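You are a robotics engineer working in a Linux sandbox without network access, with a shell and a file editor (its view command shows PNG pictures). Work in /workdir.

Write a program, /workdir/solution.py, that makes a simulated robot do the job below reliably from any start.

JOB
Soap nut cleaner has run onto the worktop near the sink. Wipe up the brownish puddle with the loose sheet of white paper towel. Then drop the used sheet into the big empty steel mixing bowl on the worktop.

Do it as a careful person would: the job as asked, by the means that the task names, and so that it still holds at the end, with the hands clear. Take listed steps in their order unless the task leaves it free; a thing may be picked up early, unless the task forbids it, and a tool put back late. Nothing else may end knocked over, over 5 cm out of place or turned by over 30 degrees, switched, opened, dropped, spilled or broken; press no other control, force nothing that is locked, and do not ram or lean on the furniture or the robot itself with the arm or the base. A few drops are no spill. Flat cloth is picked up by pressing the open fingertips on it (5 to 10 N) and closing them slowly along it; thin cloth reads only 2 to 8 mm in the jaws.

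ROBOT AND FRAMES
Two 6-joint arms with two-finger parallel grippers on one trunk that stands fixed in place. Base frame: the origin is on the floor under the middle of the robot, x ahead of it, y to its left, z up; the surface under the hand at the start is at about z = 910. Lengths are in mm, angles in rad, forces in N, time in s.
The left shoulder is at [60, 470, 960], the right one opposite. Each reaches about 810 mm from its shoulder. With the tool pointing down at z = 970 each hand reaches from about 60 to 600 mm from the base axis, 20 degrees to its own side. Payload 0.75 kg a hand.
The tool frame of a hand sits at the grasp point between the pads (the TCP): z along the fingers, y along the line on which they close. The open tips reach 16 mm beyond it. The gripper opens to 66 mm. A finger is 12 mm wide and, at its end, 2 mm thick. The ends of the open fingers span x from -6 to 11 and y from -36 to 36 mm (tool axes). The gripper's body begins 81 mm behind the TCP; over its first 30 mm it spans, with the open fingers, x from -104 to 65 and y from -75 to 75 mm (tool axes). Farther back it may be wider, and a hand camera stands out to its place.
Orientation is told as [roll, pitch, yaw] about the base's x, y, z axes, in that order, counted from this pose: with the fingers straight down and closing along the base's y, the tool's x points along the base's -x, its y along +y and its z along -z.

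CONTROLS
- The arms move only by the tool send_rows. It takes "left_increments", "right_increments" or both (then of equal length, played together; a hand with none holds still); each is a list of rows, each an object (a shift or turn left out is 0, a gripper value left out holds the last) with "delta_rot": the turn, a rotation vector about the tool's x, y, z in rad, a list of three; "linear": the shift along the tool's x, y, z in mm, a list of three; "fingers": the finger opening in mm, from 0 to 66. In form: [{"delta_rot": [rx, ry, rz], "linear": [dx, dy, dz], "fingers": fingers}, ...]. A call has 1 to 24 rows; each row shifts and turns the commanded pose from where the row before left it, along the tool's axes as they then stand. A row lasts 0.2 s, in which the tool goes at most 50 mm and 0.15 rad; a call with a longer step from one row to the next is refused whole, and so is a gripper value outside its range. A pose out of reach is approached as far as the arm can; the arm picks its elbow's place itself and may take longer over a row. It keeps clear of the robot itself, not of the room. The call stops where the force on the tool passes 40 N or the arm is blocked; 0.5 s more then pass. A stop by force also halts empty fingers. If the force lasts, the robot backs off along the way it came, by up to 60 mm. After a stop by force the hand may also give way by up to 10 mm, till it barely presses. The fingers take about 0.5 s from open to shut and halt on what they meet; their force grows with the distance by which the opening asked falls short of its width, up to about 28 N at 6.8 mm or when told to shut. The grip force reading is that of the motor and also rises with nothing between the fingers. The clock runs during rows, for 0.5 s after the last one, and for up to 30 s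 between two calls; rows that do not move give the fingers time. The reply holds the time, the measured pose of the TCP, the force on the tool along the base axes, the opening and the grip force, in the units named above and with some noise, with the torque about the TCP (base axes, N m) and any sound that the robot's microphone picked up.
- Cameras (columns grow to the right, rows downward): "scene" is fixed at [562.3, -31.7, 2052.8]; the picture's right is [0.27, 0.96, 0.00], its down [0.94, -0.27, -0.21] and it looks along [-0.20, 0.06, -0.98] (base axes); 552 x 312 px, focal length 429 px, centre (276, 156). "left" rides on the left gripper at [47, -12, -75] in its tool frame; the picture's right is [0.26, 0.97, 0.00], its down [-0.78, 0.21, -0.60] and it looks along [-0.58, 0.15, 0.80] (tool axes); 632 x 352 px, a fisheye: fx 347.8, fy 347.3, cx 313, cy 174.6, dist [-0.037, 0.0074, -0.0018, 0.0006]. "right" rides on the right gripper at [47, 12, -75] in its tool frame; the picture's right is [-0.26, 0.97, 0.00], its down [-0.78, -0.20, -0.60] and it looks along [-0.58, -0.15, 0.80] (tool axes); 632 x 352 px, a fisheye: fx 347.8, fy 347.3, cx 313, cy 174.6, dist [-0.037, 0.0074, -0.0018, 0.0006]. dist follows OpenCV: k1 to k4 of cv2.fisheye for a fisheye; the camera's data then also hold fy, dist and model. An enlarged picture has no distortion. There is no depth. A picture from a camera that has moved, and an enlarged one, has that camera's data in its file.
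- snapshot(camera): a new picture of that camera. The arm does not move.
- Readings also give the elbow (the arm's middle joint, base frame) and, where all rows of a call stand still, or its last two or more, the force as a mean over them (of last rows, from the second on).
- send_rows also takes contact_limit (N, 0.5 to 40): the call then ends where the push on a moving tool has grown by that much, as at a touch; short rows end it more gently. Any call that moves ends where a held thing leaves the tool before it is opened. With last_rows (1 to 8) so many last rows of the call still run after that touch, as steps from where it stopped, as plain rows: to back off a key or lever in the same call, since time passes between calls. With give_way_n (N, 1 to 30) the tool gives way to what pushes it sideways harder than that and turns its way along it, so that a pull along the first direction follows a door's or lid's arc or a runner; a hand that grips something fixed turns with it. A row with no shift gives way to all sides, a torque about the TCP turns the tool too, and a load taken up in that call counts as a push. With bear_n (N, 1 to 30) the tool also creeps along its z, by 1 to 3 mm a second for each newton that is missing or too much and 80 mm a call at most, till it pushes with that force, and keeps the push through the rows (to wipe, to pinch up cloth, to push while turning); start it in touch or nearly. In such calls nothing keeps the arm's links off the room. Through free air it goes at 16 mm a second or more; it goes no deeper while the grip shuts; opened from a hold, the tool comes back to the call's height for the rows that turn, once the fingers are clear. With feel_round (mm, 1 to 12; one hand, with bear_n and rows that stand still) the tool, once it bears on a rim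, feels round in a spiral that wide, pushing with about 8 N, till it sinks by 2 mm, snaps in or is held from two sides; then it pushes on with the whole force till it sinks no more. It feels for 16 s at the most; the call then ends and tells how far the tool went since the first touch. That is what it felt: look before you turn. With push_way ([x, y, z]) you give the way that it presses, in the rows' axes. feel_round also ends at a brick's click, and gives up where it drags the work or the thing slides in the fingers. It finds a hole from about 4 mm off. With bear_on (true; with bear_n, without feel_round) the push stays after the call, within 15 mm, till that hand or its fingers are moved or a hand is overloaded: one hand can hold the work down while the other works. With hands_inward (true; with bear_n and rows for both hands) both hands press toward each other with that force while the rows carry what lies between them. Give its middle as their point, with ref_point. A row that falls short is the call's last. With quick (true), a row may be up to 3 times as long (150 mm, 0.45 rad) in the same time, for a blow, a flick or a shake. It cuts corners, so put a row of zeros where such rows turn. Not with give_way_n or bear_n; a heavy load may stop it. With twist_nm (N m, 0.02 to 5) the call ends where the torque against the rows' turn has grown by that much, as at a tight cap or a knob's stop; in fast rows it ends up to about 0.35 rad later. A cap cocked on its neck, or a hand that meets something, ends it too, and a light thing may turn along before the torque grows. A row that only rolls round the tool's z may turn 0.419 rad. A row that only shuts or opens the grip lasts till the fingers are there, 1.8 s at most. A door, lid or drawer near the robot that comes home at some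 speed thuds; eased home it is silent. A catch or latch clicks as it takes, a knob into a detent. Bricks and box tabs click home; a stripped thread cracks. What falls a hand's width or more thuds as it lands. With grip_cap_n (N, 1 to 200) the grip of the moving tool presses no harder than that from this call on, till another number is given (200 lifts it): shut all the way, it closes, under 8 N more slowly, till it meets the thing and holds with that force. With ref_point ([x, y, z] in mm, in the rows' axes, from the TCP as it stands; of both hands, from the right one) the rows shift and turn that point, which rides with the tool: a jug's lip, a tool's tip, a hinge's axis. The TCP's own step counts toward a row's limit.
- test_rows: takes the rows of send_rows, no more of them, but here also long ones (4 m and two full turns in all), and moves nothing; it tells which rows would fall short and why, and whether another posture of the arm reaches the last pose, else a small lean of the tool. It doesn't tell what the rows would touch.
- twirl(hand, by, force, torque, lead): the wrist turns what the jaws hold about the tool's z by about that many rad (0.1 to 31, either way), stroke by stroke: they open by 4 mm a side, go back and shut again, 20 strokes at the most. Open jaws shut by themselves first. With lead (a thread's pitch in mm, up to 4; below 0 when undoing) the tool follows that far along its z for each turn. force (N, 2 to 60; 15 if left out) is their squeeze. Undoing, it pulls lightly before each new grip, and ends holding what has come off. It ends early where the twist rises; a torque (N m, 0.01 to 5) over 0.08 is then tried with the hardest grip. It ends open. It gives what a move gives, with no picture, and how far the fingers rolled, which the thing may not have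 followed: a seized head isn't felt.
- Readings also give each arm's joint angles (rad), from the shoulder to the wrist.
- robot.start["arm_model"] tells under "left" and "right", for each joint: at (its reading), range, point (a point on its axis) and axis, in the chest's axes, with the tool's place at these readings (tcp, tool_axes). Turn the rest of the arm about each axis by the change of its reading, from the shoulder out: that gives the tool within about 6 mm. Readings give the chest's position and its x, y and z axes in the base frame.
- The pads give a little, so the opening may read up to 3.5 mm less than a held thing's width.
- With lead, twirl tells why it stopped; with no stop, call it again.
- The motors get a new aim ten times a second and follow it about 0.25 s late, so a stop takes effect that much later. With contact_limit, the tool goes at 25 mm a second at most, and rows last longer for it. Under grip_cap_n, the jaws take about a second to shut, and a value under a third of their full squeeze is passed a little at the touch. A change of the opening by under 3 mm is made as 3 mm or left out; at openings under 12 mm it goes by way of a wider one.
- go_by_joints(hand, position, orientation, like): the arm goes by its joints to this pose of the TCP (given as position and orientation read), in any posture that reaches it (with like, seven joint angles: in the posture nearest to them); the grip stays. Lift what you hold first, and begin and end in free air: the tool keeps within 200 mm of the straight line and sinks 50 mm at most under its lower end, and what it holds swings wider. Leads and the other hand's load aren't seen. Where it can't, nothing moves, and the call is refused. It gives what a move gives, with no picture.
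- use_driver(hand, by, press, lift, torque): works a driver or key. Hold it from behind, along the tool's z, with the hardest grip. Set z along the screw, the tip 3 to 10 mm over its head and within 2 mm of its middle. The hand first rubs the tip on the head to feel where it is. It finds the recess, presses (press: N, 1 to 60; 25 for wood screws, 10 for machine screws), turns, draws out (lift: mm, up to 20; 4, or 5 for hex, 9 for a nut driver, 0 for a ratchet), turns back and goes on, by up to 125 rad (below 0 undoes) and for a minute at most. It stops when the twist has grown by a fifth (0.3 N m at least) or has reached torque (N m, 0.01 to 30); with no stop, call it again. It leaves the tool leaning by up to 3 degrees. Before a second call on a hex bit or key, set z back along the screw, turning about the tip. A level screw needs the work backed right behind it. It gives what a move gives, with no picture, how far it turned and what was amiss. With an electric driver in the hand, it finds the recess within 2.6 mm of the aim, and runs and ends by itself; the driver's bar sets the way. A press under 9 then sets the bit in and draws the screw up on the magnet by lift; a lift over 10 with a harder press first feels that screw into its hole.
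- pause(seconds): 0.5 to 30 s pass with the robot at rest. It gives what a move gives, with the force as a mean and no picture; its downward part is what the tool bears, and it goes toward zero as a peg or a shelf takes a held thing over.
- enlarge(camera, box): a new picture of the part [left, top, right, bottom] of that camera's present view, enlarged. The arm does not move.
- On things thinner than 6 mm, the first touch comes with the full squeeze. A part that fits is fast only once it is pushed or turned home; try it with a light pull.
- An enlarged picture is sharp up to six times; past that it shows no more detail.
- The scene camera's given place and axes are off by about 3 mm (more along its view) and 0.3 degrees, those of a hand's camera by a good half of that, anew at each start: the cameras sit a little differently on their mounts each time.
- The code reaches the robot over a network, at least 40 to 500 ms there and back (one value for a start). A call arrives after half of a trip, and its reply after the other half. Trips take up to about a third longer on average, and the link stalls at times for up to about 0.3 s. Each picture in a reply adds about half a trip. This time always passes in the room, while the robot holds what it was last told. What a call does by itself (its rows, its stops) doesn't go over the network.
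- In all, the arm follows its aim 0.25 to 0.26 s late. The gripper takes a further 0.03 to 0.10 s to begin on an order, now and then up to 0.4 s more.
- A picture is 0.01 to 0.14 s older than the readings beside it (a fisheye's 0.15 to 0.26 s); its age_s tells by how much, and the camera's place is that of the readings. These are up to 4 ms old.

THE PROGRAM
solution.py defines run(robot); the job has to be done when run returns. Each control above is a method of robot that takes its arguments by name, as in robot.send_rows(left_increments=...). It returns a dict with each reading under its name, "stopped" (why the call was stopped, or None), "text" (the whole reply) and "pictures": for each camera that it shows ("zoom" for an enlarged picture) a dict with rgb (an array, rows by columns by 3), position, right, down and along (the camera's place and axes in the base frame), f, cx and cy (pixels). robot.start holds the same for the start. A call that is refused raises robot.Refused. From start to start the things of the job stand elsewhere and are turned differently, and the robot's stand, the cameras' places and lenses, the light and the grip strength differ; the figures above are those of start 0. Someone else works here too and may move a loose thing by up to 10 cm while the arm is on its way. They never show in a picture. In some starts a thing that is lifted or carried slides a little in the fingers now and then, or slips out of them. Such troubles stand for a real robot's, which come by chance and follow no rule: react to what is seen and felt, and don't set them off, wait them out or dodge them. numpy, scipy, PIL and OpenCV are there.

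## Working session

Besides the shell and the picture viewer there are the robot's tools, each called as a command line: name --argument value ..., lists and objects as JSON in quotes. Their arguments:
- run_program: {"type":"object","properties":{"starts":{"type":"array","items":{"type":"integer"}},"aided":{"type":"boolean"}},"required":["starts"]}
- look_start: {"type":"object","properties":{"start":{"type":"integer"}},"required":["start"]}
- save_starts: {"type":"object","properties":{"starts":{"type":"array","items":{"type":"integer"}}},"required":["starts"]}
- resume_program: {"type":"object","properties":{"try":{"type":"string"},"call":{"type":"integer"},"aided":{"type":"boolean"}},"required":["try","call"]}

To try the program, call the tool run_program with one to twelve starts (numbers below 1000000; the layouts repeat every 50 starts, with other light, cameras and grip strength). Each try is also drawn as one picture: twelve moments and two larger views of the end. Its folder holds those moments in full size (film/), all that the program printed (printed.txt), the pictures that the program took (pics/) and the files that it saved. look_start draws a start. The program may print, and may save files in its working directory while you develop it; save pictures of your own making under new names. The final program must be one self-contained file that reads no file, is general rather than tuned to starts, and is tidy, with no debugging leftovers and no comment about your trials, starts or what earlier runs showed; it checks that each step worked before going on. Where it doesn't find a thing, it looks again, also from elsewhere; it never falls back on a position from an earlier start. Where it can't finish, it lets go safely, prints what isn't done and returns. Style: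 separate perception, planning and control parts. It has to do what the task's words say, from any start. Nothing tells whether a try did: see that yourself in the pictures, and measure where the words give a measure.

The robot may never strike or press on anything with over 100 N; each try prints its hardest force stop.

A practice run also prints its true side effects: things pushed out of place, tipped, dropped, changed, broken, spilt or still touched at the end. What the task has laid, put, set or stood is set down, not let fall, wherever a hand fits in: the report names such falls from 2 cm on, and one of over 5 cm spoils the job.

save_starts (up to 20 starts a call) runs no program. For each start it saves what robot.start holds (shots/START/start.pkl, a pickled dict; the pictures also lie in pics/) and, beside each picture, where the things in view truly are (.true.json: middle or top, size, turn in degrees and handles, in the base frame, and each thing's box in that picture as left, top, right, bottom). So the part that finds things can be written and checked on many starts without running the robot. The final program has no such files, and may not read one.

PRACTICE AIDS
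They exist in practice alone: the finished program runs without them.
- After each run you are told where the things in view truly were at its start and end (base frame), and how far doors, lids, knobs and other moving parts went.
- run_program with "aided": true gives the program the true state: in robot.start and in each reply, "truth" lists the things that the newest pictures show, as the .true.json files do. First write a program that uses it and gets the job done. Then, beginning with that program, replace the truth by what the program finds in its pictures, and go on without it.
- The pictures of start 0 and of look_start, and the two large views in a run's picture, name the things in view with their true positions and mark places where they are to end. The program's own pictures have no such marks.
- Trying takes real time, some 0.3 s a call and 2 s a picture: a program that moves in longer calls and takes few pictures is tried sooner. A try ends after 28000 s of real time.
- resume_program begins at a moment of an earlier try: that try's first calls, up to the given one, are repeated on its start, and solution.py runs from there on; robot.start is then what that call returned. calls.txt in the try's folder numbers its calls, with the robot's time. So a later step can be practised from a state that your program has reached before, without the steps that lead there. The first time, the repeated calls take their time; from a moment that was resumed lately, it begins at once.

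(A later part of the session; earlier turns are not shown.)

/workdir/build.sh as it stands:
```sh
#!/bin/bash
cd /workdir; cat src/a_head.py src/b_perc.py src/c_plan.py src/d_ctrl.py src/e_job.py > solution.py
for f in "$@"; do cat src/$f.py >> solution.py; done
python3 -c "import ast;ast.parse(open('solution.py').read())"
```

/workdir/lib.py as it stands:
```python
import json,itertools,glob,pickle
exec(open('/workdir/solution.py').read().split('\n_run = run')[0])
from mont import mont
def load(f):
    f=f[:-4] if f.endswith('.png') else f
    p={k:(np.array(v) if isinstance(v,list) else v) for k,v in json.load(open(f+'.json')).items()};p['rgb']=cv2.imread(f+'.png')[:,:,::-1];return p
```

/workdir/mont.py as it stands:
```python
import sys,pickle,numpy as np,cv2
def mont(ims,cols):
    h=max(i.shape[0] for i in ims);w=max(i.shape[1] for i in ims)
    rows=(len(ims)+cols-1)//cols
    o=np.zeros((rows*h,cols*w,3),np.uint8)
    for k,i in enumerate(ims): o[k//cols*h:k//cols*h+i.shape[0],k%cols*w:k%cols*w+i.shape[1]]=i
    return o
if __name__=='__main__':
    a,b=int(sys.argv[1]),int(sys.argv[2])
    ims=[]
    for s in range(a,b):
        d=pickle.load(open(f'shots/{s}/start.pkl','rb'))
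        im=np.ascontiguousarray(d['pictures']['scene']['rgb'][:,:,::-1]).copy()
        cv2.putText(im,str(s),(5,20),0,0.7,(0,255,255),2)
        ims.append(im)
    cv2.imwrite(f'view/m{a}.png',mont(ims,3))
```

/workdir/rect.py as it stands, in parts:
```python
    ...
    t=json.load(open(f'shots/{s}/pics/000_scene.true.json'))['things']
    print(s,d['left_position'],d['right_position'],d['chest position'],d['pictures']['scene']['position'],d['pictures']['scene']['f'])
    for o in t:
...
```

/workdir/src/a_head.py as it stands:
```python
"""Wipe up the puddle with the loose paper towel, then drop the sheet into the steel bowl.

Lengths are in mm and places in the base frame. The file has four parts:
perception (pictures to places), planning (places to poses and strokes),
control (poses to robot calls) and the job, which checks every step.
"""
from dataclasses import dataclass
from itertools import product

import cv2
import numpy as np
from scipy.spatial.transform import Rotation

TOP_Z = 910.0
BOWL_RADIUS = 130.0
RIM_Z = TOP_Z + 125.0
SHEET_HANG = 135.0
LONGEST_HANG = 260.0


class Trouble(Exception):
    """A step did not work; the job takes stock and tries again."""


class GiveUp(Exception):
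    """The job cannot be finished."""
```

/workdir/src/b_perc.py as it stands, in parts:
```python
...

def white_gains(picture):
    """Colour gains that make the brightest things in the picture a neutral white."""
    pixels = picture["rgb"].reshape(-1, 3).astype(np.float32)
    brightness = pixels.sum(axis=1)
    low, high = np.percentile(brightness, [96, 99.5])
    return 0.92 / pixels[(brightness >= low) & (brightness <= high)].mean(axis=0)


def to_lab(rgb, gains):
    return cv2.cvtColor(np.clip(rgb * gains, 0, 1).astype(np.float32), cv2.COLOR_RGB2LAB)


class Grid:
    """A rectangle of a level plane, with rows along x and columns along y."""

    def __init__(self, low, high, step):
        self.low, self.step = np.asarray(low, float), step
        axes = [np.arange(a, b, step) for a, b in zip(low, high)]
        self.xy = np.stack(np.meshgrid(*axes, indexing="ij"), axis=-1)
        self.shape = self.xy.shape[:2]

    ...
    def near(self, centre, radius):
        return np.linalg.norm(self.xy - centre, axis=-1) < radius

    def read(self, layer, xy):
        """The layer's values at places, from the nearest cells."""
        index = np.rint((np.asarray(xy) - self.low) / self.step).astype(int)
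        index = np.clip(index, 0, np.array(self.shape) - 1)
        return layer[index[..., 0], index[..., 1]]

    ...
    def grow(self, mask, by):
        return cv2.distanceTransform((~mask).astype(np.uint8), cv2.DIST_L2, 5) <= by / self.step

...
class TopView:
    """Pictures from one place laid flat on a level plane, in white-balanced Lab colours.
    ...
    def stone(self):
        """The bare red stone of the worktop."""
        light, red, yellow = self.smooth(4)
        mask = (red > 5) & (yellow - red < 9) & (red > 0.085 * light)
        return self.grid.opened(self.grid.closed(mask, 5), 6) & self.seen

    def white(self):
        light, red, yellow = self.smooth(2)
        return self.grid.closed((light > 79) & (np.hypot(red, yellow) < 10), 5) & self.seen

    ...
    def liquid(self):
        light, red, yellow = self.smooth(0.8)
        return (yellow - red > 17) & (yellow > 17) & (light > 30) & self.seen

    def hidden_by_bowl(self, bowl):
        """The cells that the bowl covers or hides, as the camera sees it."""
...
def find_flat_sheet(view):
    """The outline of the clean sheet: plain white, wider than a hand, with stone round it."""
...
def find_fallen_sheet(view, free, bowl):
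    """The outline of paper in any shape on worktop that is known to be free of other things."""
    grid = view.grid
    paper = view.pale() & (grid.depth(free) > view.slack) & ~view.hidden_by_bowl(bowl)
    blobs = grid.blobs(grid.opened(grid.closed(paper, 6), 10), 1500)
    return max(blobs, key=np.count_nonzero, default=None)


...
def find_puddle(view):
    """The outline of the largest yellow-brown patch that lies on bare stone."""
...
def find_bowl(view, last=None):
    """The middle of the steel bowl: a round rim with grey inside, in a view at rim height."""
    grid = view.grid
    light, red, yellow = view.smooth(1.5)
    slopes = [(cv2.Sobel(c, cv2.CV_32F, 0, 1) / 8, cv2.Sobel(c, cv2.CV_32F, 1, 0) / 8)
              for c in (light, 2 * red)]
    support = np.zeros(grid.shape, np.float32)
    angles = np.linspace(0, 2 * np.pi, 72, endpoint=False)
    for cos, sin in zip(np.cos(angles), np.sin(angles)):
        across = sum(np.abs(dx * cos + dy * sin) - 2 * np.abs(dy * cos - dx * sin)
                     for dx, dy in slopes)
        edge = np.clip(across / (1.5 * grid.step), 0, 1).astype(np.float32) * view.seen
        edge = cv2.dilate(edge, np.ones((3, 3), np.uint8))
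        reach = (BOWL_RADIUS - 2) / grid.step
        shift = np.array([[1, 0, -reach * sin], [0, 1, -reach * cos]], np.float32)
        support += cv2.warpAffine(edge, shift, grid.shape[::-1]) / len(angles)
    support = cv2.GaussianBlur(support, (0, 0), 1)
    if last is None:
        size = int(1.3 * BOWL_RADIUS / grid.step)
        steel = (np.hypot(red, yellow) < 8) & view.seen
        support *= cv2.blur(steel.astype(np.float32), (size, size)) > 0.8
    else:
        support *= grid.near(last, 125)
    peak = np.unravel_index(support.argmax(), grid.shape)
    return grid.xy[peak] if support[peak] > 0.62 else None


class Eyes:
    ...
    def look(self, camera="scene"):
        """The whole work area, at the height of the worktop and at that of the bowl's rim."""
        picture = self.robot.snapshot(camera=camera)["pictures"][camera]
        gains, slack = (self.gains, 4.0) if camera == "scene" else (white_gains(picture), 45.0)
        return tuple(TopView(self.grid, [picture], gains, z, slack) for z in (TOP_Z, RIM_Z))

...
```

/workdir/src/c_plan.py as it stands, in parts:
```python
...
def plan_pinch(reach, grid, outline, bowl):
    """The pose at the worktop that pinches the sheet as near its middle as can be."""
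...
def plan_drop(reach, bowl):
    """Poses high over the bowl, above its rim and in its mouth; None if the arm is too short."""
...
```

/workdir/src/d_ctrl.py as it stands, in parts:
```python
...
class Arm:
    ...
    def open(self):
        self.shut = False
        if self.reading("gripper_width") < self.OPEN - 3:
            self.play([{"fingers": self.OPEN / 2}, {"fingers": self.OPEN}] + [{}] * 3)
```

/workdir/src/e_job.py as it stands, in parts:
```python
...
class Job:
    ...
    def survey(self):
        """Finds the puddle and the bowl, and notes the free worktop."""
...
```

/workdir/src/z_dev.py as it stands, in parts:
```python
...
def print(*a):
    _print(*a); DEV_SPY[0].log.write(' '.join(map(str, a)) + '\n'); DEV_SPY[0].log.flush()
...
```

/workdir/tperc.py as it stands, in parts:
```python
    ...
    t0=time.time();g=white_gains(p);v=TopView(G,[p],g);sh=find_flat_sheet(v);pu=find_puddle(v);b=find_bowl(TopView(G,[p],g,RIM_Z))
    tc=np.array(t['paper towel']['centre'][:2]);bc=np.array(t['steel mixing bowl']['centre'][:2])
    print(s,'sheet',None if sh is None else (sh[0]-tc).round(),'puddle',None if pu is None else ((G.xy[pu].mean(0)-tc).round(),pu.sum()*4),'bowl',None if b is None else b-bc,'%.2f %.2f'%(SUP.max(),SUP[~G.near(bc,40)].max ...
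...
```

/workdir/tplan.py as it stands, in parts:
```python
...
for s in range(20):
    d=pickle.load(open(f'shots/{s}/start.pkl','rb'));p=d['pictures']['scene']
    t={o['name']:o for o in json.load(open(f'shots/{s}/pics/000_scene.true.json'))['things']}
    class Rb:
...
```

```bash
cd /workdir && ./build.sh && cat > tall.py <<'E'
from lib import *
import os,sys,builtins
pr=builtins.print
import lib; lib.print=lambda *a:None
S=[int(a) for a in sys.argv[1:]] or sorted(int(s) for s in os.listdir('shots'))
for s in S:
    d=pickle.load(open(f'shots/{s}/start.pkl','rb'));p=d['pictures']['scene']
    t={o['name']:o for o in json.load(open(f'shots/{s}/pics/000_scene.true.json'))['things']}
    class Rb:
        start=d
        def snapshot(s,camera): return d
        def enlarge(s,camera,box): return {'pictures':{'zoom':p}}
        def send_rows(s,**k): return d
    try:
        j=Job(Rb());j.survey();a=j.arms[0];top,rim=j.eyes.look()
        o=find_flat_sheet(top);pp=plan_pinch(a.reach,j.grid,o,j.bowl);ln=lambda ax:round(np.degrees(np.arccos(-ax[2,2])))
        sh=np.array(t['paper towel']['centre'][:2]);bw=np.array(t['steel mixing bowl']['centre'][:2])
        dr=plan_drop(a.reach,j.bowl)
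        ghost=find_fallen_sheet(top,j.free&~j.grid.grow(o,5)&~j.grid.near(j.puddle,60),j.bowl)
        zone=(np.abs(j.grid.xy-j.puddle-(0,50))<(85,150)).all(-1)&~top.hidden_by_bowl(j.bowl)
        pr(s,'sheet',(pp.position[:2]-sh).round(),'bowl',(j.bowl-bw).round(),'pud',(j.puddle-sh+(265,137)).round(),'free %.2f'%j.free[zone].mean(),'ghost',ghost is not None,'drop',dr and [(round(np.linalg.norm(q.position[:2]-j.bowl)),round(q.position[2]),ln(q.axes)) for q in dr], np.round(d['left_position']),np.round(d['right_position']) if abs(d['right_position'][1]+470)>20 else '')
    except Exception as e: pr(s,'FAIL',repr(e))
E
python3 tall.py 2>&1
```

```text
0 sheet [-3. -2.] bowl [ 0. -4.] pud [-0. -4.] free 1.00 ghost False drop [(35, 1295, 90), (20, 1190, 82), (20, 1081, 66)] [ 300.  470. 1158.] 
1 sheet [-3. 12.] bowl [-5.  7.] pud [-4. 11.] free 1.00 ghost False drop [(80, 1295, 90), (25, 1190, 90), (20, 1097, 75)] [ 300.  470. 1158.] 
2 sheet [-17.   2.] bowl [-2. -1.] pud [-4. -2.] free 1.00 ghost False drop [(20, 1295, 78), (20, 1190, 56), (20, 1040, 36)] [ 301.  470. 1159.] 
3 sheet [9. 2.] bowl [8. 0.] pud [9. 2.] free 1.00 ghost False drop [(25, 1295, 90), (20, 1190, 78), (20, 1073, 61)] [ 300.  470. 1158.] 
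4 sheet [-11.   0.] bowl [-6. -4.] pud [-5.  0.] free 1.00 ghost False drop [(20, 1295, 90), (20, 1190, 74), (20, 1064, 56)] [ 300.  470. 1158.] 
5 sheet [ 5. -2.] bowl [ 0. -9.] pud [ 3. -3.] free 1.00 ghost False drop [(55, 1295, 90), (20, 1190, 90), (20, 1098, 76)] [ 300.  470. 1158.] 
6 sheet [3. 2.] bowl [-4.  0.] pud [0. 3.] free 1.00 ghost False drop [(25, 1295, 90), (20, 1190, 77), (20, 1071, 60)] [ 300.  470. 1158.] 
7 sheet [3. 2.] bowl [ 0. -1.] pud [0. 1.] free 1.00 ghost False drop [(35, 1295, 90), (20, 1190, 82), (20, 1081, 66)] [ 301.  470. 1158.] 
8 sheet [-7.  0.] bowl [-8. -2.] pud [-8. -1.] free 1.00 ghost False drop [(20, 1295, 90), (20, 1190, 71), (20, 1058, 53)] [ 300.  470. 1158.] 
9 sheet [3. 2.] bowl [ 4. -6.] pud [ 4. -1.] free 1.00 ghost False drop [(40, 1295, 90), (20, 1190, 84), (20, 1085, 68)] [ 300.  470. 1158.] 
10 sheet [9. 2.] bowl [8. 0.] pud [7. 1.] free 1.00 ghost False drop [(20, 1295, 90), (20, 1190, 70), (20, 1056, 52)] [ 300.  470. 1158.] 
11 sheet [-1.  6.] bowl [0. 4.] pud [-1.  5.] free 1.00 ghost False drop [(20, 1295, 90), (20, 1190, 69), (20, 1053, 50)] [ 300.  470. 1158.] 
12 sheet [-1.  4.] bowl [ 3. -2.] pud [ 1. -2.] free 1.00 ghost False drop [(20, 1295, 84), (20, 1190, 62), (20, 1040, 42)] [ 286.  210. 1222.] 
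13 sheet [5. 2.] bowl [ 4. -6.] pud [3. 1.] free 1.00 ghost False drop [(20, 1295, 90), (20, 1190, 69), (20, 1055, 51)] [ 301.  470. 1158.] 
14 sheet [7. 0.] bowl [2. 0.] pud [5. 1.] free 1.00 ghost False drop [(30, 1295, 90), (20, 1190, 78), (20, 1074, 62)] [ 300.  471. 1158.] 
15 sheet [-3.  2.] bowl [ 3. -2.] pud [ 1. -3.] free 1.00 ghost False drop [(20, 1295, 90), (20, 1190, 68), (20, 1053, 50)] [ 300.  470. 1158.] 
16 sheet [1. 0.] bowl [-4. -1.] pud [-2. -0.] free 1.00 ghost False drop [(20, 1295, 90), (20, 1190, 70), (20, 1056, 52)] [ 300.  470. 1158.] 
17 sheet [9. 2.] bowl [ 9. -3.] pud [8. 1.] free 1.00 ghost False drop [(40, 1295, 90), (20, 1190, 82), (20, 1081, 66)] [ 300.  470. 1158.] 
18 sheet [1. 0.] bowl [ 3. -1.] pud [ 3. -0.] free 1.00 ghost False drop [(35, 1295, 90), (20, 1190, 82), (20, 1081, 66)] [ 300.  470. 1158.] 
19 sheet [-1.  6.] bowl [1. 5.] pud [0. 6.] free 1.00 ghost False drop [(30, 1295, 90), (20, 1190, 78), (20, 1074, 62)] [ 300.  470. 1158.] 
50 sheet [5. 2.] bowl [-4. -4.] pud [1. 1.] free 1.00 ghost False drop [(35, 1295, 90), (20, 1190, 81), (20, 1080, 65)] [ 300.  470. 1158.] 
51 sheet [-1.  6.] bowl [-3.  3.] pud [-1.  7.] free 1.00 ghost False drop [(75, 1280, 90), (30, 1190, 90), (20, 1103, 79)] [ 300.  470. 1158.] 
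52 sheet [ 7. 12.] bowl [8. 9.] pud [ 7. 10.] free 1.00 ghost False drop [(20, 1295, 77), (20, 1190, 55), (20, 1040, 35)] [ 274.  225. 1223.] 
53 sheet [ 9. -6.] bowl [ 12. -10.] pud [10. -8.] free 1.00 ghost False drop [(35, 1295, 90), (20, 1190, 82), (20, 1081, 66)] [ 300.  470. 1158.] 
54 sheet [5. 4.] bowl [2. 0.] pud [3. 5.] free 1.00 ghost False drop [(20, 1295, 90), (20, 1190, 74), (20, 1064, 56)] [ 301.  470. 1158.] 
55 sheet [ 7. 10.] bowl [4. 5.] pud [5. 7.] free 1.00 ghost False drop [(45, 1295, 90), (20, 1190, 86), (20, 1088, 70)] [ 300.  470. 1158.] 
56 sheet [ 1. -2.] bowl [8. 0.] pud [6. 3.] free 1.00 ghost False drop [(30, 1295, 90), (20, 1190, 79), (20, 1074, 62)] [ 300.  470. 1158.] 
57 sheet [1. 0.] bowl [ 2. -7.] pud [-1. -3.] free 1.00 ghost False drop [(45, 1295, 90), (20, 1190, 85), (20, 1087, 69)] [ 300.  470. 1158.] 
58 sheet [-1.  0.] bowl [ 2. -4.] pud [-1. -2.] free 1.00 ghost False drop [(20, 1295, 90), (20, 1190, 73), (20, 1062, 55)] [ 300.  470. 1158.] 
59 sheet [-7.  6.] bowl [4. 4.] pud [5. 6.] free 1.00 ghost False drop [(35, 1295, 90), (20, 1190, 80), (20, 1078, 64)] [ 300.  470. 1158.] 
60 sheet [3. 0.] bowl [-4.  4.] pud [-0.  2.] free 1.00 ghost False drop [(20, 1295, 90), (20, 1190, 67), (20, 1051, 49)] [ 300.  470. 1158.] 
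61 sheet [1. 4.] bowl [ 2. -2.] pud [-0.  1.] free 1.00 ghost False drop [(20, 1295, 90), (20, 1190, 70), (20, 1056, 52)] [ 300.  470. 1158.] 
62 sheet [5. 2.] bowl [ 1. -2.] pud [3. 0.] free 0.94 ghost False drop [(20, 1295, 84), (20, 1190, 61), (20, 1040, 41)] [ 283.  214. 1223.] 
63 sheet [9. 2.] bowl [ 2. -4.] pud [ 5. -1.] free 1.00 ghost False drop [(20, 1295, 90), (20, 1190, 69), (20, 1053, 50)] [ 301.  470. 1158.] 
64 sheet [1. 0.] bowl [ 4. -2.] pud [5. 0.] free 1.00 ghost False drop [(30, 1295, 90), (20, 1190, 79), (20, 1076, 63)] [ 300.  471. 1158.] 
65 sheet [-1. -2.] bowl [-3. -4.] pud [-2. -3.] free 1.00 ghost False drop [(20, 1295, 90), (20, 1190, 68), (20, 1051, 49)] [ 300.  470. 1158.] 
66 sheet [-13.  -4.] bowl [-2.  1.] pud [-2.  2.] free 1.00 ghost False drop [(20, 1295, 90), (20, 1190, 70), (20, 1056, 52)] [ 301.  470. 1158.] 
67 sheet [-5. -4.] bowl [-1. -9.] pud [-6. -6.] free 1.00 ghost False drop [(40, 1295, 90), (20, 1190, 83), (20, 1083, 67)] [ 300.  470. 1158.] 
68 sheet [-7.  2.] bowl [1. 3.] pud [-1.  6.] free 1.00 ghost False drop [(35, 1295, 90), (20, 1190, 80), (20, 1078, 64)] [ 300.  470. 1158.] 
69 sheet [7. 2.] bowl [ 5. -3.] pud [6. 2.] free 0.86 ghost False drop [(35, 1295, 90), (20, 1190, 82), (20, 1081, 66)] [ 285.  211. 1222.] 
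100 sheet [ 3. 10.] bowl [-4.  4.] pud [0. 9.] free 1.00 ghost False drop [(30, 1295, 90), (20, 1190, 78), (20, 1074, 62)] [ 300.  470. 1158.] 
101 sheet [-3.  2.] bowl [-3. -3.] pud [-4.  2.] free 1.00 ghost False drop [(70, 1265, 90), (35, 1190, 90), (35, 1092, 72)] [ 300.  469. 1158.] 
102 sheet [-5.  0.] bowl [-4. -3.] pud [-6. -0.] free 1.00 ghost False drop [(20, 1295, 78), (20, 1190, 56), (20, 1040, 36)] [ 279.  218. 1223.] 
103 sheet [-13.   4.] bowl [-8. -4.] pud [-5. -2.] free 1.00 ghost False drop [(25, 1295, 90), (20, 1190, 77), (20, 1071, 60)] [ 300.  470. 1158.] 
104 sheet [-1. -4.] bowl [ 0. -6.] pud [-1. -4.] free 1.00 ghost False drop [(20, 1295, 90), (20, 1190, 75), (20, 1067, 58)] [ 300.  470. 1158.] 
105 sheet [5. 4.] bowl [6. 1.] pud [11. -1.] free 1.00 ghost False drop [(50, 1295, 90), (20, 1190, 88), (20, 1092, 72)] [ 300.  470. 1159.] 
106 sheet [-17.  -2.] bowl [ 2. -6.] pud [-3. -3.] free 1.00 ghost False drop [(30, 1295, 90), (20, 1190, 80), (20, 1076, 63)] [ 300.  470. 1158.] 
107 sheet [-1. -2.] bowl [ 0. -5.] pud [-0. -4.] free 1.00 ghost False drop [(40, 1295, 90), (20, 1190, 84), (20, 1085, 68)] [ 301.  470. 1158.] 
108 sheet [3. 6.] bowl [-4.  2.] pud [-1.  5.] free 1.00 ghost False drop [(20, 1295, 90), (20, 1190, 71), (20, 1056, 52)] [ 300.  470. 1158.] 
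109 sheet [5. 0.] bowl [ 6. -4.] pud [ 5. -1.] free 1.00 ghost False drop [(40, 1295, 90), (20, 1190, 84), (20, 1085, 68)] [ 301.  470. 1158.] 
110 sheet [-3. -2.] bowl [-2. -2.] pud [-2. -1.] free 1.00 ghost False drop [(20, 1295, 90), (20, 1190, 69), (20, 1055, 51)] [ 300.  470. 1158.] 
111 sheet [-5.  6.] bowl [-4.  2.] pud [-4.  3.] free 1.00 ghost False drop [(20, 1295, 90), (20, 1190, 69), (20, 1053, 50)] [ 300.  470. 1158.] 
112 sheet [1. 2.] bowl [ 5. -4.] pud [ 3. -2.] free 1.00 ghost False drop [(20, 1295, 85), (20, 1190, 62), (20, 1040, 42)] [ 300.  470. 1158.] 
113 sheet [3. 6.] bowl [-4.  0.] pud [-0.  3.] free 1.00 ghost False drop [(20, 1295, 90), (20, 1190, 67), (20, 1049, 48)] [ 300.  470. 1158.] 
114 sheet [11. 10.] bowl [4. 4.] pud [6. 9.] free 1.00 ghost False drop [(25, 1295, 90), (20, 1190, 77), (20, 1071, 60)] [ 300.  470. 1158.] 
115 FAIL GiveUp('the puddle or the steel bowl was not found')
116 sheet [9. 4.] bowl [2. 1.] pud [6. 4.] free 1.00 ghost False drop [(20, 1295, 90), (20, 1190, 70), (20, 1056, 52)] [ 300.  470. 1158.] 
117 FAIL GiveUp('the puddle or the steel bowl was not found')
118 sheet [ 5. 10.] bowl [1. 7.] pud [4. 8.] free 1.00 ghost False drop [(30, 1295, 90), (20, 1190, 79), (20, 1074, 62)] [ 300.  470. 1158.] 
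119 sheet [-3.  8.] bowl [-3.  3.] pud [-3.  8.] free 1.00 ghost False drop [(30, 1295, 90), (20, 1190, 78), (20, 1074, 62)] [ 301.  470. 1158.] 
```

```bash
cd /workdir && python3 - <<'E'
from lib import *
ims=[]
G=Grid((100,-650),(900,700),2.0)
for s in (115,117):
    d=pickle.load(open(f'shots/{s}/start.pkl','rb'));p=d['pictures']['scene'];g=white_gains(p)
    top,rim=(TopView(G,[p],g,z) for z in (TOP_Z,RIM_Z))
    t={o['name']:o for o in json.load(open(f'shots/{s}/pics/000_scene.true.json'))['things']}
    pu=find_puddle(top)
    print(s,'puddle',pu is not None and G.xy[pu].mean(0),'bowl',find_bowl(rim),t['steel mixing bowl']['centre'],find_bowl(rim,np.array(t['steel mixing bowl']['centre'][:2])),g*255,d['left_position'])
    ims.append(cv2.resize(np.ascontiguousarray(p['rgb'][:,:,::-1]),None,fx=1.3,fy=1.3))
    im=(cv2.cvtColor(top.lab,cv2.COLOR_LAB2BGR)*255*top.seen[...,None]).astype('u1');ims.append(im[::-1,::-1].copy())
    m=np.dstack([top.liquid(),top.white(),top.stone()]).astype('u1')*255;ims.append(m[::-1,::-1].copy())
cv2.imwrite('view/a.png',mont(ims,3))
E
```

```text
115 puddle [339.72019868 101.51821192] bowl None [337.0, -154.0, 972.0] [ 332. -152.] [0.92067116 0.9207873  1.0166854 ] [300.2, 470.3, 1158.3]
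117 puddle [398.9867374  41.5862069] bowl None [373.0, -177.0, 972.0] [ 380. -180.] [0.92153066 0.921975   0.96922153] [300.2, 470.4, 1158.2]
```

View /workdir/view/a.png

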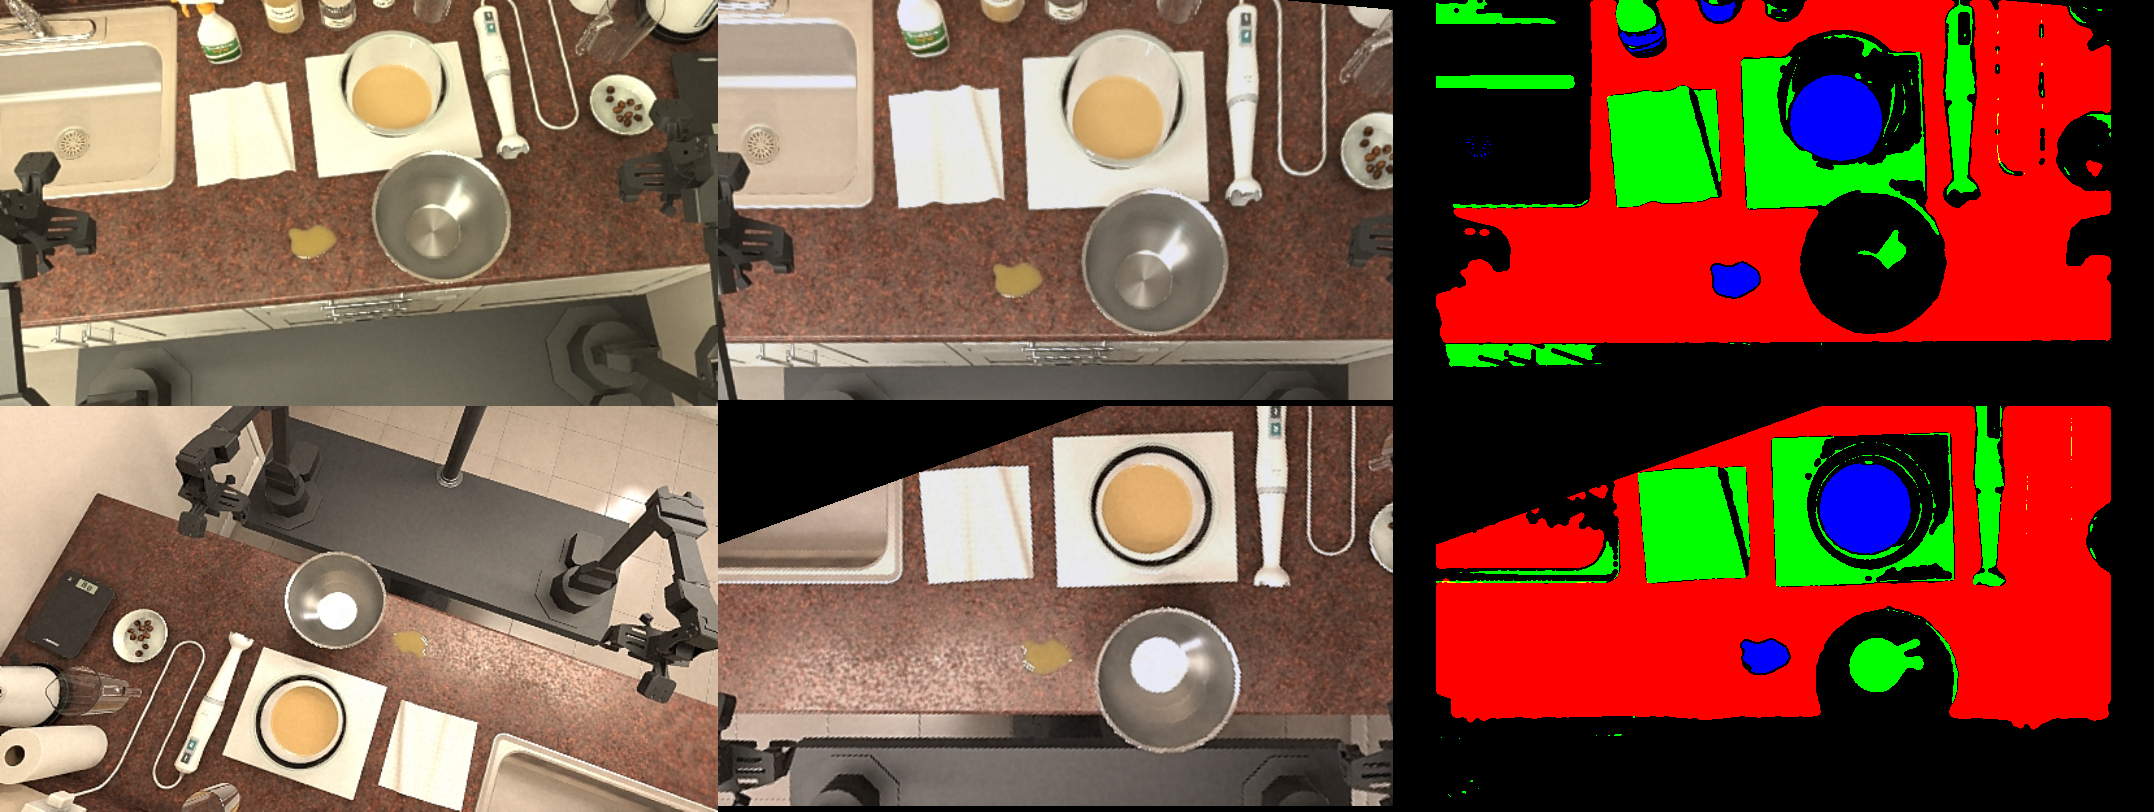

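```bash
cd /workdir && cat > twb.py <<'E'
from lib import *
import os
G=Grid((100,-650),(900,700),2.0)
def wb_unclipped(p):
    px=p['rgb'].reshape(-1,3).astype(np.float32)
    level=white_gains(p)
    ok=px[px.max(1)<246]; b=ok.sum(1); lo=np.percentile(b,98)
    c=np.median(ok[b>=lo]/b[b>=lo,None],axis=0)
    g=1/c; return g/g[1]*level.max() if False else g*level.mean()/g.mean()
def wb_grey(p):
    px=p['rgb'].reshape(-1,3).astype(np.float32)
    g=white_gains(p);m=g.mean()
    px=cv2.blur(p['rgb'].astype(np.float32),(3,3)).reshape(-1,3)
    px=px[(px.max(1)<246)&(px.min(1)>40)]
    for tol in (0.14,0.10,0.07,0.05,0.05):
        q=px*g; q/=q.mean(1,keepdims=True)
        ok=np.abs(q-1).max(1)<tol
        g=g/np.median(q[ok],axis=0)
    return g*m/g.mean()
rows={k:[] for k in ('old','unclipped','grey')}
S=sorted(int(s) for s in os.listdir('shots'))
for s in S:
    d=pickle.load(open(f'shots/{s}/start.pkl','rb'));p=d['pictures']['scene']
    t={o['name']:o for o in json.load(open(f'shots/{s}/pics/000_scene.true.json'))['things']}
    sh=np.array(t['paper towel']['centre'][:2]);bw=np.array(t['steel mixing bowl']['centre'][:2])
    for k,g in (('old',white_gains(p)),('unclipped',wb_unclipped(p)),('grey',wb_grey(p))):
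        top,rim=(TopView(G,[p],g,z) for z in (TOP_Z,RIM_Z))
        med=lambda v,c,r:np.median(v.lab[G.near(c,r)],axis=0)
        rows[k].append(np.r_[med(top,sh+(-30,20),50),med(rim,bw,100),med(top,sh+(-190,10),45),med(top,sh+(-265,-137),22),med(top,sh+(-40,260),35)])
np.set_printoptions(linewidth=200,precision=1,suppress=True)
print('sheet | bowl | stone | puddle | sink')
for k,r in rows.items():
    r=np.array(r);print(k);print(r.min(0));print(np.median(r,axis=0));print(r.max(0));print(r.std(0))
    print('worst bowl',[(S[i],r[i,3:6].round().tolist()) for i in np.hypot(r[:,4],r[:,5]).argsort()[-4:]])
E
python3 twb.py
```

```text
sheet | bowl | stone | puddle | sink
old
[87.  -1.  -2.8 40.4 -0.5 -0.5 32.3  6.8  5.7 53.8 -0.5 28.2 27.   1.9  1. ]
[91.4  0.1  0.7 44.1  0.5  2.  37.9 11.1  9.5 58.3  0.7 31.8 68.1  3.3  7.5]
[94.5  2.2  3.  53.1  4.2  8.  54.6 17.  16.1 65.3  7.  39.6 79.8  9.7 16.1]
[ 1.5  0.5  1.   2.9  0.8  1.5  5.8  1.6  1.9  2.5  1.4  2.2 10.8  1.5  2.1]
worst bowl [(102, [47.0, 2.0, 6.0]), (57, [49.0, 4.0, 5.0]), (115, [47.0, 1.0, 8.0]), (117, [53.0, 3.0, 8.0])]
unclipped
[ 87.   -3.9 -10.8  40.5  -0.2  -0.2  32.3   7.3   5.5  53.9  -0.4  28.   27.    2.2   1.7]
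[91.2  0.2  0.5 44.1  0.5  1.5 37.7 11.   9.3 58.1  0.6 31.5 67.6  3.   6.9]
[94.5  0.6  1.9 52.2  1.4  3.7 53.3 13.2 12.5 63.8  2.6 35.7 78.6  9.5 10.2]
[ 1.5  0.9  2.8  2.8  0.3  0.8  5.7  1.2  1.5  2.3  0.5  1.6 10.8  1.2  1.3]
worst bowl [(7, [46.0, 1.0, 3.0]), (109, [44.0, 1.0, 3.0]), (60, [47.0, 1.0, 4.0]), (56, [52.0, 1.0, 4.0])]
grey
[ 87.1  -5.3 -12.3  40.5  -1.   -2.   32.2   5.9   2.7  53.8  -2.5  26.7  27.2   0.5  -0.2]
[91.3 -0.7 -0.4 44.1  0.1  1.6 37.9 10.8  9.4 58.2 -0.1 31.5 67.9  2.6  6.9]
[94.3  0.3  4.4 52.2  0.5  4.  53.1 12.4 11.3 64.2  1.3 35.5 79.1  9.8  9.8]
[ 1.5  1.2  3.5  2.8  0.4  1.3  5.6  1.6  2.1  2.3  0.9  2.  10.8  1.4  1.7]
worst bowl [(107, [45.0, 0.0, 3.0]), (102, [47.0, 0.0, 3.0]), (11, [43.0, 0.0, 3.0]), (110, [47.0, 0.0, 4.0])]
```

```bash
cd /workdir && python3 - <<'E'
P='src/b_perc.py'
s=open(P).read(); a=s.index("def white_gains"); b=s.index("class Grid")
s=s[:a]+'''def white_gains(picture):
    """Colour gains that make the brightest things white; their tint is read where not clipped."""
    pixels = picture["rgb"].reshape(-1, 3).astype(np.float32)
    level = np.percentile(pixels.mean(axis=1), 98)
    unclipped = pixels[pixels.max(axis=1) < 246]
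    brightness = unclipped.mean(axis=1)
    bright = brightness >= np.percentile(brightness, 98)
    tint = np.median(unclipped[bright] / brightness[bright, None], axis=0)
    return 0.92 / (level * tint)


def to_lab(rgb, gains):
    """Balanced Lab colours, in which clipped highlights stay white."""
    balanced = np.minimum(rgb * gains, min(1.0, 255 * gains.min()))
    return cv2.cvtColor(balanced.astype(np.float32), cv2.COLOR_RGB2LAB)


'''+s[b:]
assert s.count("np.hypot(red, yellow) < 8)")==1
s=s.replace("np.hypot(red, yellow) < 8)","np.hypot(red, yellow) < 10)")
open(P,'w').write(s)
E
./build.sh && python3 tall.py 2>&1 | cut -c1-90 | awk '{print}' | python3 -c "
import sys,re
n=0
for l in sys.stdin:
    n+=1
    v=[abs(float(x)) for x in re.findall(r'-?\d+\.(?!\d)',l.split('free')[0])]
    if 'FAIL' in l or 'True' in l or not v or max(v)>12 or 'free 1.00' not in l: print(l.rstrip())
print(n)"; python3 tdrop.py 007 | cut -c1-200
```

```text
2 sheet [-17.   2.] bowl [-2. -1.] pud [-4. -2.] free 1.00 ghost False drop [(20, 1295, 78
62 sheet [5. 2.] bowl [ 1. -2.] pud [3. 0.] free 0.94 ghost False drop [(20, 1295, 84), (2
66 sheet [-13.  -4.] bowl [-2.  1.] pud [-2.  2.] free 1.00 ghost False drop [(20, 1295, 9
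69 sheet [7. 2.] bowl [ 5. -3.] pud [6. 2.] free 0.86 ghost False drop [(35, 1295, 90), (2
103 sheet [-13.   4.] bowl [-8. -4.] pud [-5. -2.] free 1.00 ghost False drop [(25, 1295,
106 sheet [-17.  -2.] bowl [ 2. -6.] pud [-3. -3.] free 1.00 ghost False drop [(30, 1295,
117 sheet [ 7. -4.] bowl [ 7. -3.] pud [ 9. -6.] free 0.99 ghost False drop [(35, 1295, 90
60Traceback (most recent call last):
  File "/workdir/tdrop.py", line 19, in <module>
    where=G.read(G.depth(free)>5,grid.xy)&~v.hidden_by_bowl(bowl,4)&v.seen
                                           ~~~~~~~~~~~~~~~~^^^^^^^^
TypeError: TopView.hidden_by_bowl() takes 2 positional arguments but 3 were given
```

save_starts --starts '[150,151,152,153,154,155,156,157,158,159,160,161,162,163,164,165,166,167,168,169]'

```text
shots/150: start.pkl, pics/000_scene.true.json, pics/000_right.true.json, pics/000_left.true.json
shots/151: start.pkl, pics/000_scene.true.json, pics/000_right.true.json, pics/000_left.true.json
shots/152: start.pkl, pics/000_scene.true.json, pics/000_right.true.json, pics/000_left.true.json
shots/153: start.pkl, pics/000_scene.true.json, pics/000_right.true.json, pics/000_left.true.json
shots/154: start.pkl, pics/000_scene.true.json, pics/000_right.true.json, pics/000_left.true.json
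shots/155: start.pkl, pics/000_scene.true.json, pics/000_right.true.json, pics/000_left.true.json
shots/156: start.pkl, pics/000_scene.true.json, pics/000_right.true.json, pics/000_left.true.json
shots/157: start.pkl, pics/000_scene.true.json, pics/000_right.true.json, pics/000_left.true.json
shots/158: start.pkl, pics/000_scene.true.json, pics/000_right.true.json, pics/000_left.true.json
shots/159: start.pkl, pics/000_scene.true.json, pics/000_right.true.json, pics/000_left.true.json
shots/160: start.pkl, pics/000_scene.true.json, pics/000_right.true.json, pics/000_left.true.json
shots/161: start.pkl, pics/000_scene.true.json, pics/000_right.true.json, pics/000_left.true.json
shots/162: start.pkl, pics/000_scene.true.json, pics/000_right.true.json, pics/000_left.true.json
shots/163: start.pkl, pics/000_scene.true.json, pics/000_right.true.json, pics/000_left.true.json
shots/164: start.pkl, pics/000_scene.true.json, pics/000_right.true.json, pics/000_left.true.json
shots/165: start.pkl, pics/000_scene.true.json, pics/000_right.true.json, pics/000_left.true.json
shots/166: start.pkl, pics/000_scene.true.json, pics/000_right.true.json, pics/000_left.true.json
shots/167: start.pkl, pics/000_scene.true.json, pics/000_right.true.json, pics/000_left.true.json
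shots/168: start.pkl, pics/000_scene.true.json, pics/000_right.true.json, pics/000_left.true.json
shots/169: start.pkl, pics/000_scene.true.json, pics/000_right.true.json, pics/000_left.true.json
```

save_starts --starts '[200,201,202,203,204,205,206,207,208,209,210,211,212,213,214,215,216,217,218,219]'

```text
shots/200: start.pkl, pics/000_scene.true.json, pics/000_right.true.json, pics/000_left.true.json
shots/201: start.pkl, pics/000_scene.true.json, pics/000_right.true.json, pics/000_left.true.json
shots/202: start.pkl, pics/000_scene.true.json, pics/000_right.true.json, pics/000_left.true.json
shots/203: start.pkl, pics/000_scene.true.json, pics/000_right.true.json, pics/000_left.true.json
shots/204: start.pkl, pics/000_scene.true.json, pics/000_right.true.json, pics/000_left.true.json
shots/205: start.pkl, pics/000_scene.true.json, pics/000_right.true.json, pics/000_left.true.json
shots/206: start.pkl, pics/000_scene.true.json, pics/000_right.true.json, pics/000_left.true.json
shots/207: start.pkl, pics/000_scene.true.json, pics/000_right.true.json, pics/000_left.true.json
shots/208: start.pkl, pics/000_scene.true.json, pics/000_right.true.json, pics/000_left.true.json
shots/209: start.pkl, pics/000_scene.true.json, pics/000_right.true.json, pics/000_left.true.json
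shots/210: start.pkl, pics/000_scene.true.json, pics/000_right.true.json, pics/000_left.true.json
shots/211: start.pkl, pics/000_scene.true.json, pics/000_right.true.json, pics/000_left.true.json
shots/212: start.pkl, pics/000_scene.true.json, pics/000_right.true.json, pics/000_left.true.json
shots/213: start.pkl, pics/000_scene.true.json, pics/000_right.true.json, pics/000_left.true.json
shots/214: start.pkl, pics/000_scene.true.json, pics/000_right.true.json, pics/000_left.true.json
shots/215: start.pkl, pics/000_scene.true.json, pics/000_right.true.json, pics/000_left.true.json
shots/216: start.pkl, pics/000_scene.true.json, pics/000_right.true.json, pics/000_left.true.json
shots/217: start.pkl, pics/000_scene.true.json, pics/000_right.true.json, pics/000_left.true.json
shots/218: start.pkl, pics/000_scene.true.json, pics/000_right.true.json, pics/000_left.true.json
shots/219: start.pkl, pics/000_scene.true.json, pics/000_right.true.json, pics/000_left.true.json
```

```bash
cd /workdir && cat > tfilter.py <<'E'
import sys,re
n=0
for l in sys.stdin:
    n+=1
    v=[abs(float(x)) for x in re.findall(r'-?\d+\.(?!\d)',l.split('free')[0])]
    if 'FAIL' in l or 'True' in l or 'None' in l or not v or max(v)>12 or 'free 1.00' not in l: print(l.rstrip()[:75], l.rstrip()[-22:])
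print(n)
E
python3 tall.py $(seq 150 169) $(seq 200 219) 2>&1 | python3 tfilter.py; sed -i 's/hidden_by_bowl(bowl,4)/hidden_by_bowl(bowl)/' tdrop.py; python3 tdrop.py 007 | cut -c1-160
```

```text
151 sheet [-19.  -8.] bowl [-3. -7.] pud [-3. -9.] free 1.00 ghost False dr )] [ 300.  470. 1158.]
157 sheet [-15.  -6.] bowl [ 0. -7.] pud [-1.  1.] free 1.00 ghost False dr )] [ 301.  470. 1158.]
159 sheet [9. 6.] bowl [8. 0.] pud [13.  6.] free 1.00 ghost False drop [(4 )] [ 300.  470. 1158.]
160 sheet [15.  2.] bowl [ 6. -4.] pud [10.  0.] free 1.00 ghost False drop )] [ 300.  470. 1158.]
163 sheet [-17.   0.] bowl [ 4. -2.] pud [ 1. -2.] free 1.00 ghost False dr )] [ 301.  470. 1158.]
165 sheet [-19.   0.] bowl [ 5. -8.] pud [ 2. -7.] free 1.00 ghost False dr )] [ 300.  470. 1158.]
200 sheet [-13.  12.] bowl [4. 6.] pud [ 8. -0.] free 0.99 ghost False drop )] [ 300.  470. 1158.]
203 sheet [13. -2.] bowl [ 8. -8.] pud [ 9. -3.] free 1.00 ghost False drop )] [ 300.  470. 1158.]
204 sheet [-21.   2.] bowl [-4. -2.] pud [-2. -8.] free 1.00 ghost False dr )] [ 301.  470. 1159.]
206 sheet [-15.   4.] bowl [ 4. -2.] pud [ 4. -3.] free 1.00 ghost False dr )] [ 300.  470. 1158.]
219 sheet [13. -6.] bowl [ 5. -5.] pud [ 8. -4.] free 1.00 ghost False drop )] [ 300.  470. 1157.]
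40
runs/007_start1 041_zoom.png 2 med -1.0 sd 0.9 1 [(12.2, 24, (401, 64), 41)]
runs/007_start1 062_zoom.png 2 med -1.1 sd 0.8 1 [(12.6, 25, (401, 64), 41)]
runs/007_start12 057_zoom.png 4 med -2.0 sd 0.9 5 [(21.5, 92, (366, 129), 55), (14.8, 67, (379, 28), 45), (13.9, 37, (389, 82), 49), (9.6, 12, (372, 80), 54), (
runs/007_start12 073_zoom.png 4 med -2.1 sd 0.9 1 [(15.4, 53, (379, 28), 47)]
runs/007_start12 092_zoom.png 4 med -2.1 sd 0.9 1 [(16.0, 57, (378, 28), 47)]
runs/007_start2 085_zoom.png 2 med -0.9 sd 0.8 8 [(23.0, 301, (423, 177), 55), (18.3, 178, (387, 151), 55), (17.8, 92, (354, 174), 63), (17.5, 54, (328, 150), 5
runs/007_start2 102_zoom.png 2 med -0.9 sd 0.8 0 []
runs/007_start2 120_zoom.png 2 med -0.9 sd 0.8 0 []
runs/007_start7 040_zoom.png 4 med -1.2 sd 1.0 8 [(28.1, 99, (274, 36), 49), (25.9, 84, (308, 21), 49), (21.7, 267, (343, 6), 45), (20.0, 68, (360, 41), 45), (1
runs/007_start7 060_zoom.png 4 med -1.3 sd 0.9 0 []
runs/007_start7 083_zoom.png 4 med -1.4 sd 0.9 0 []
```

```bash
cd /workdir && ./build.sh z_dev
```

```text
(no output)
```

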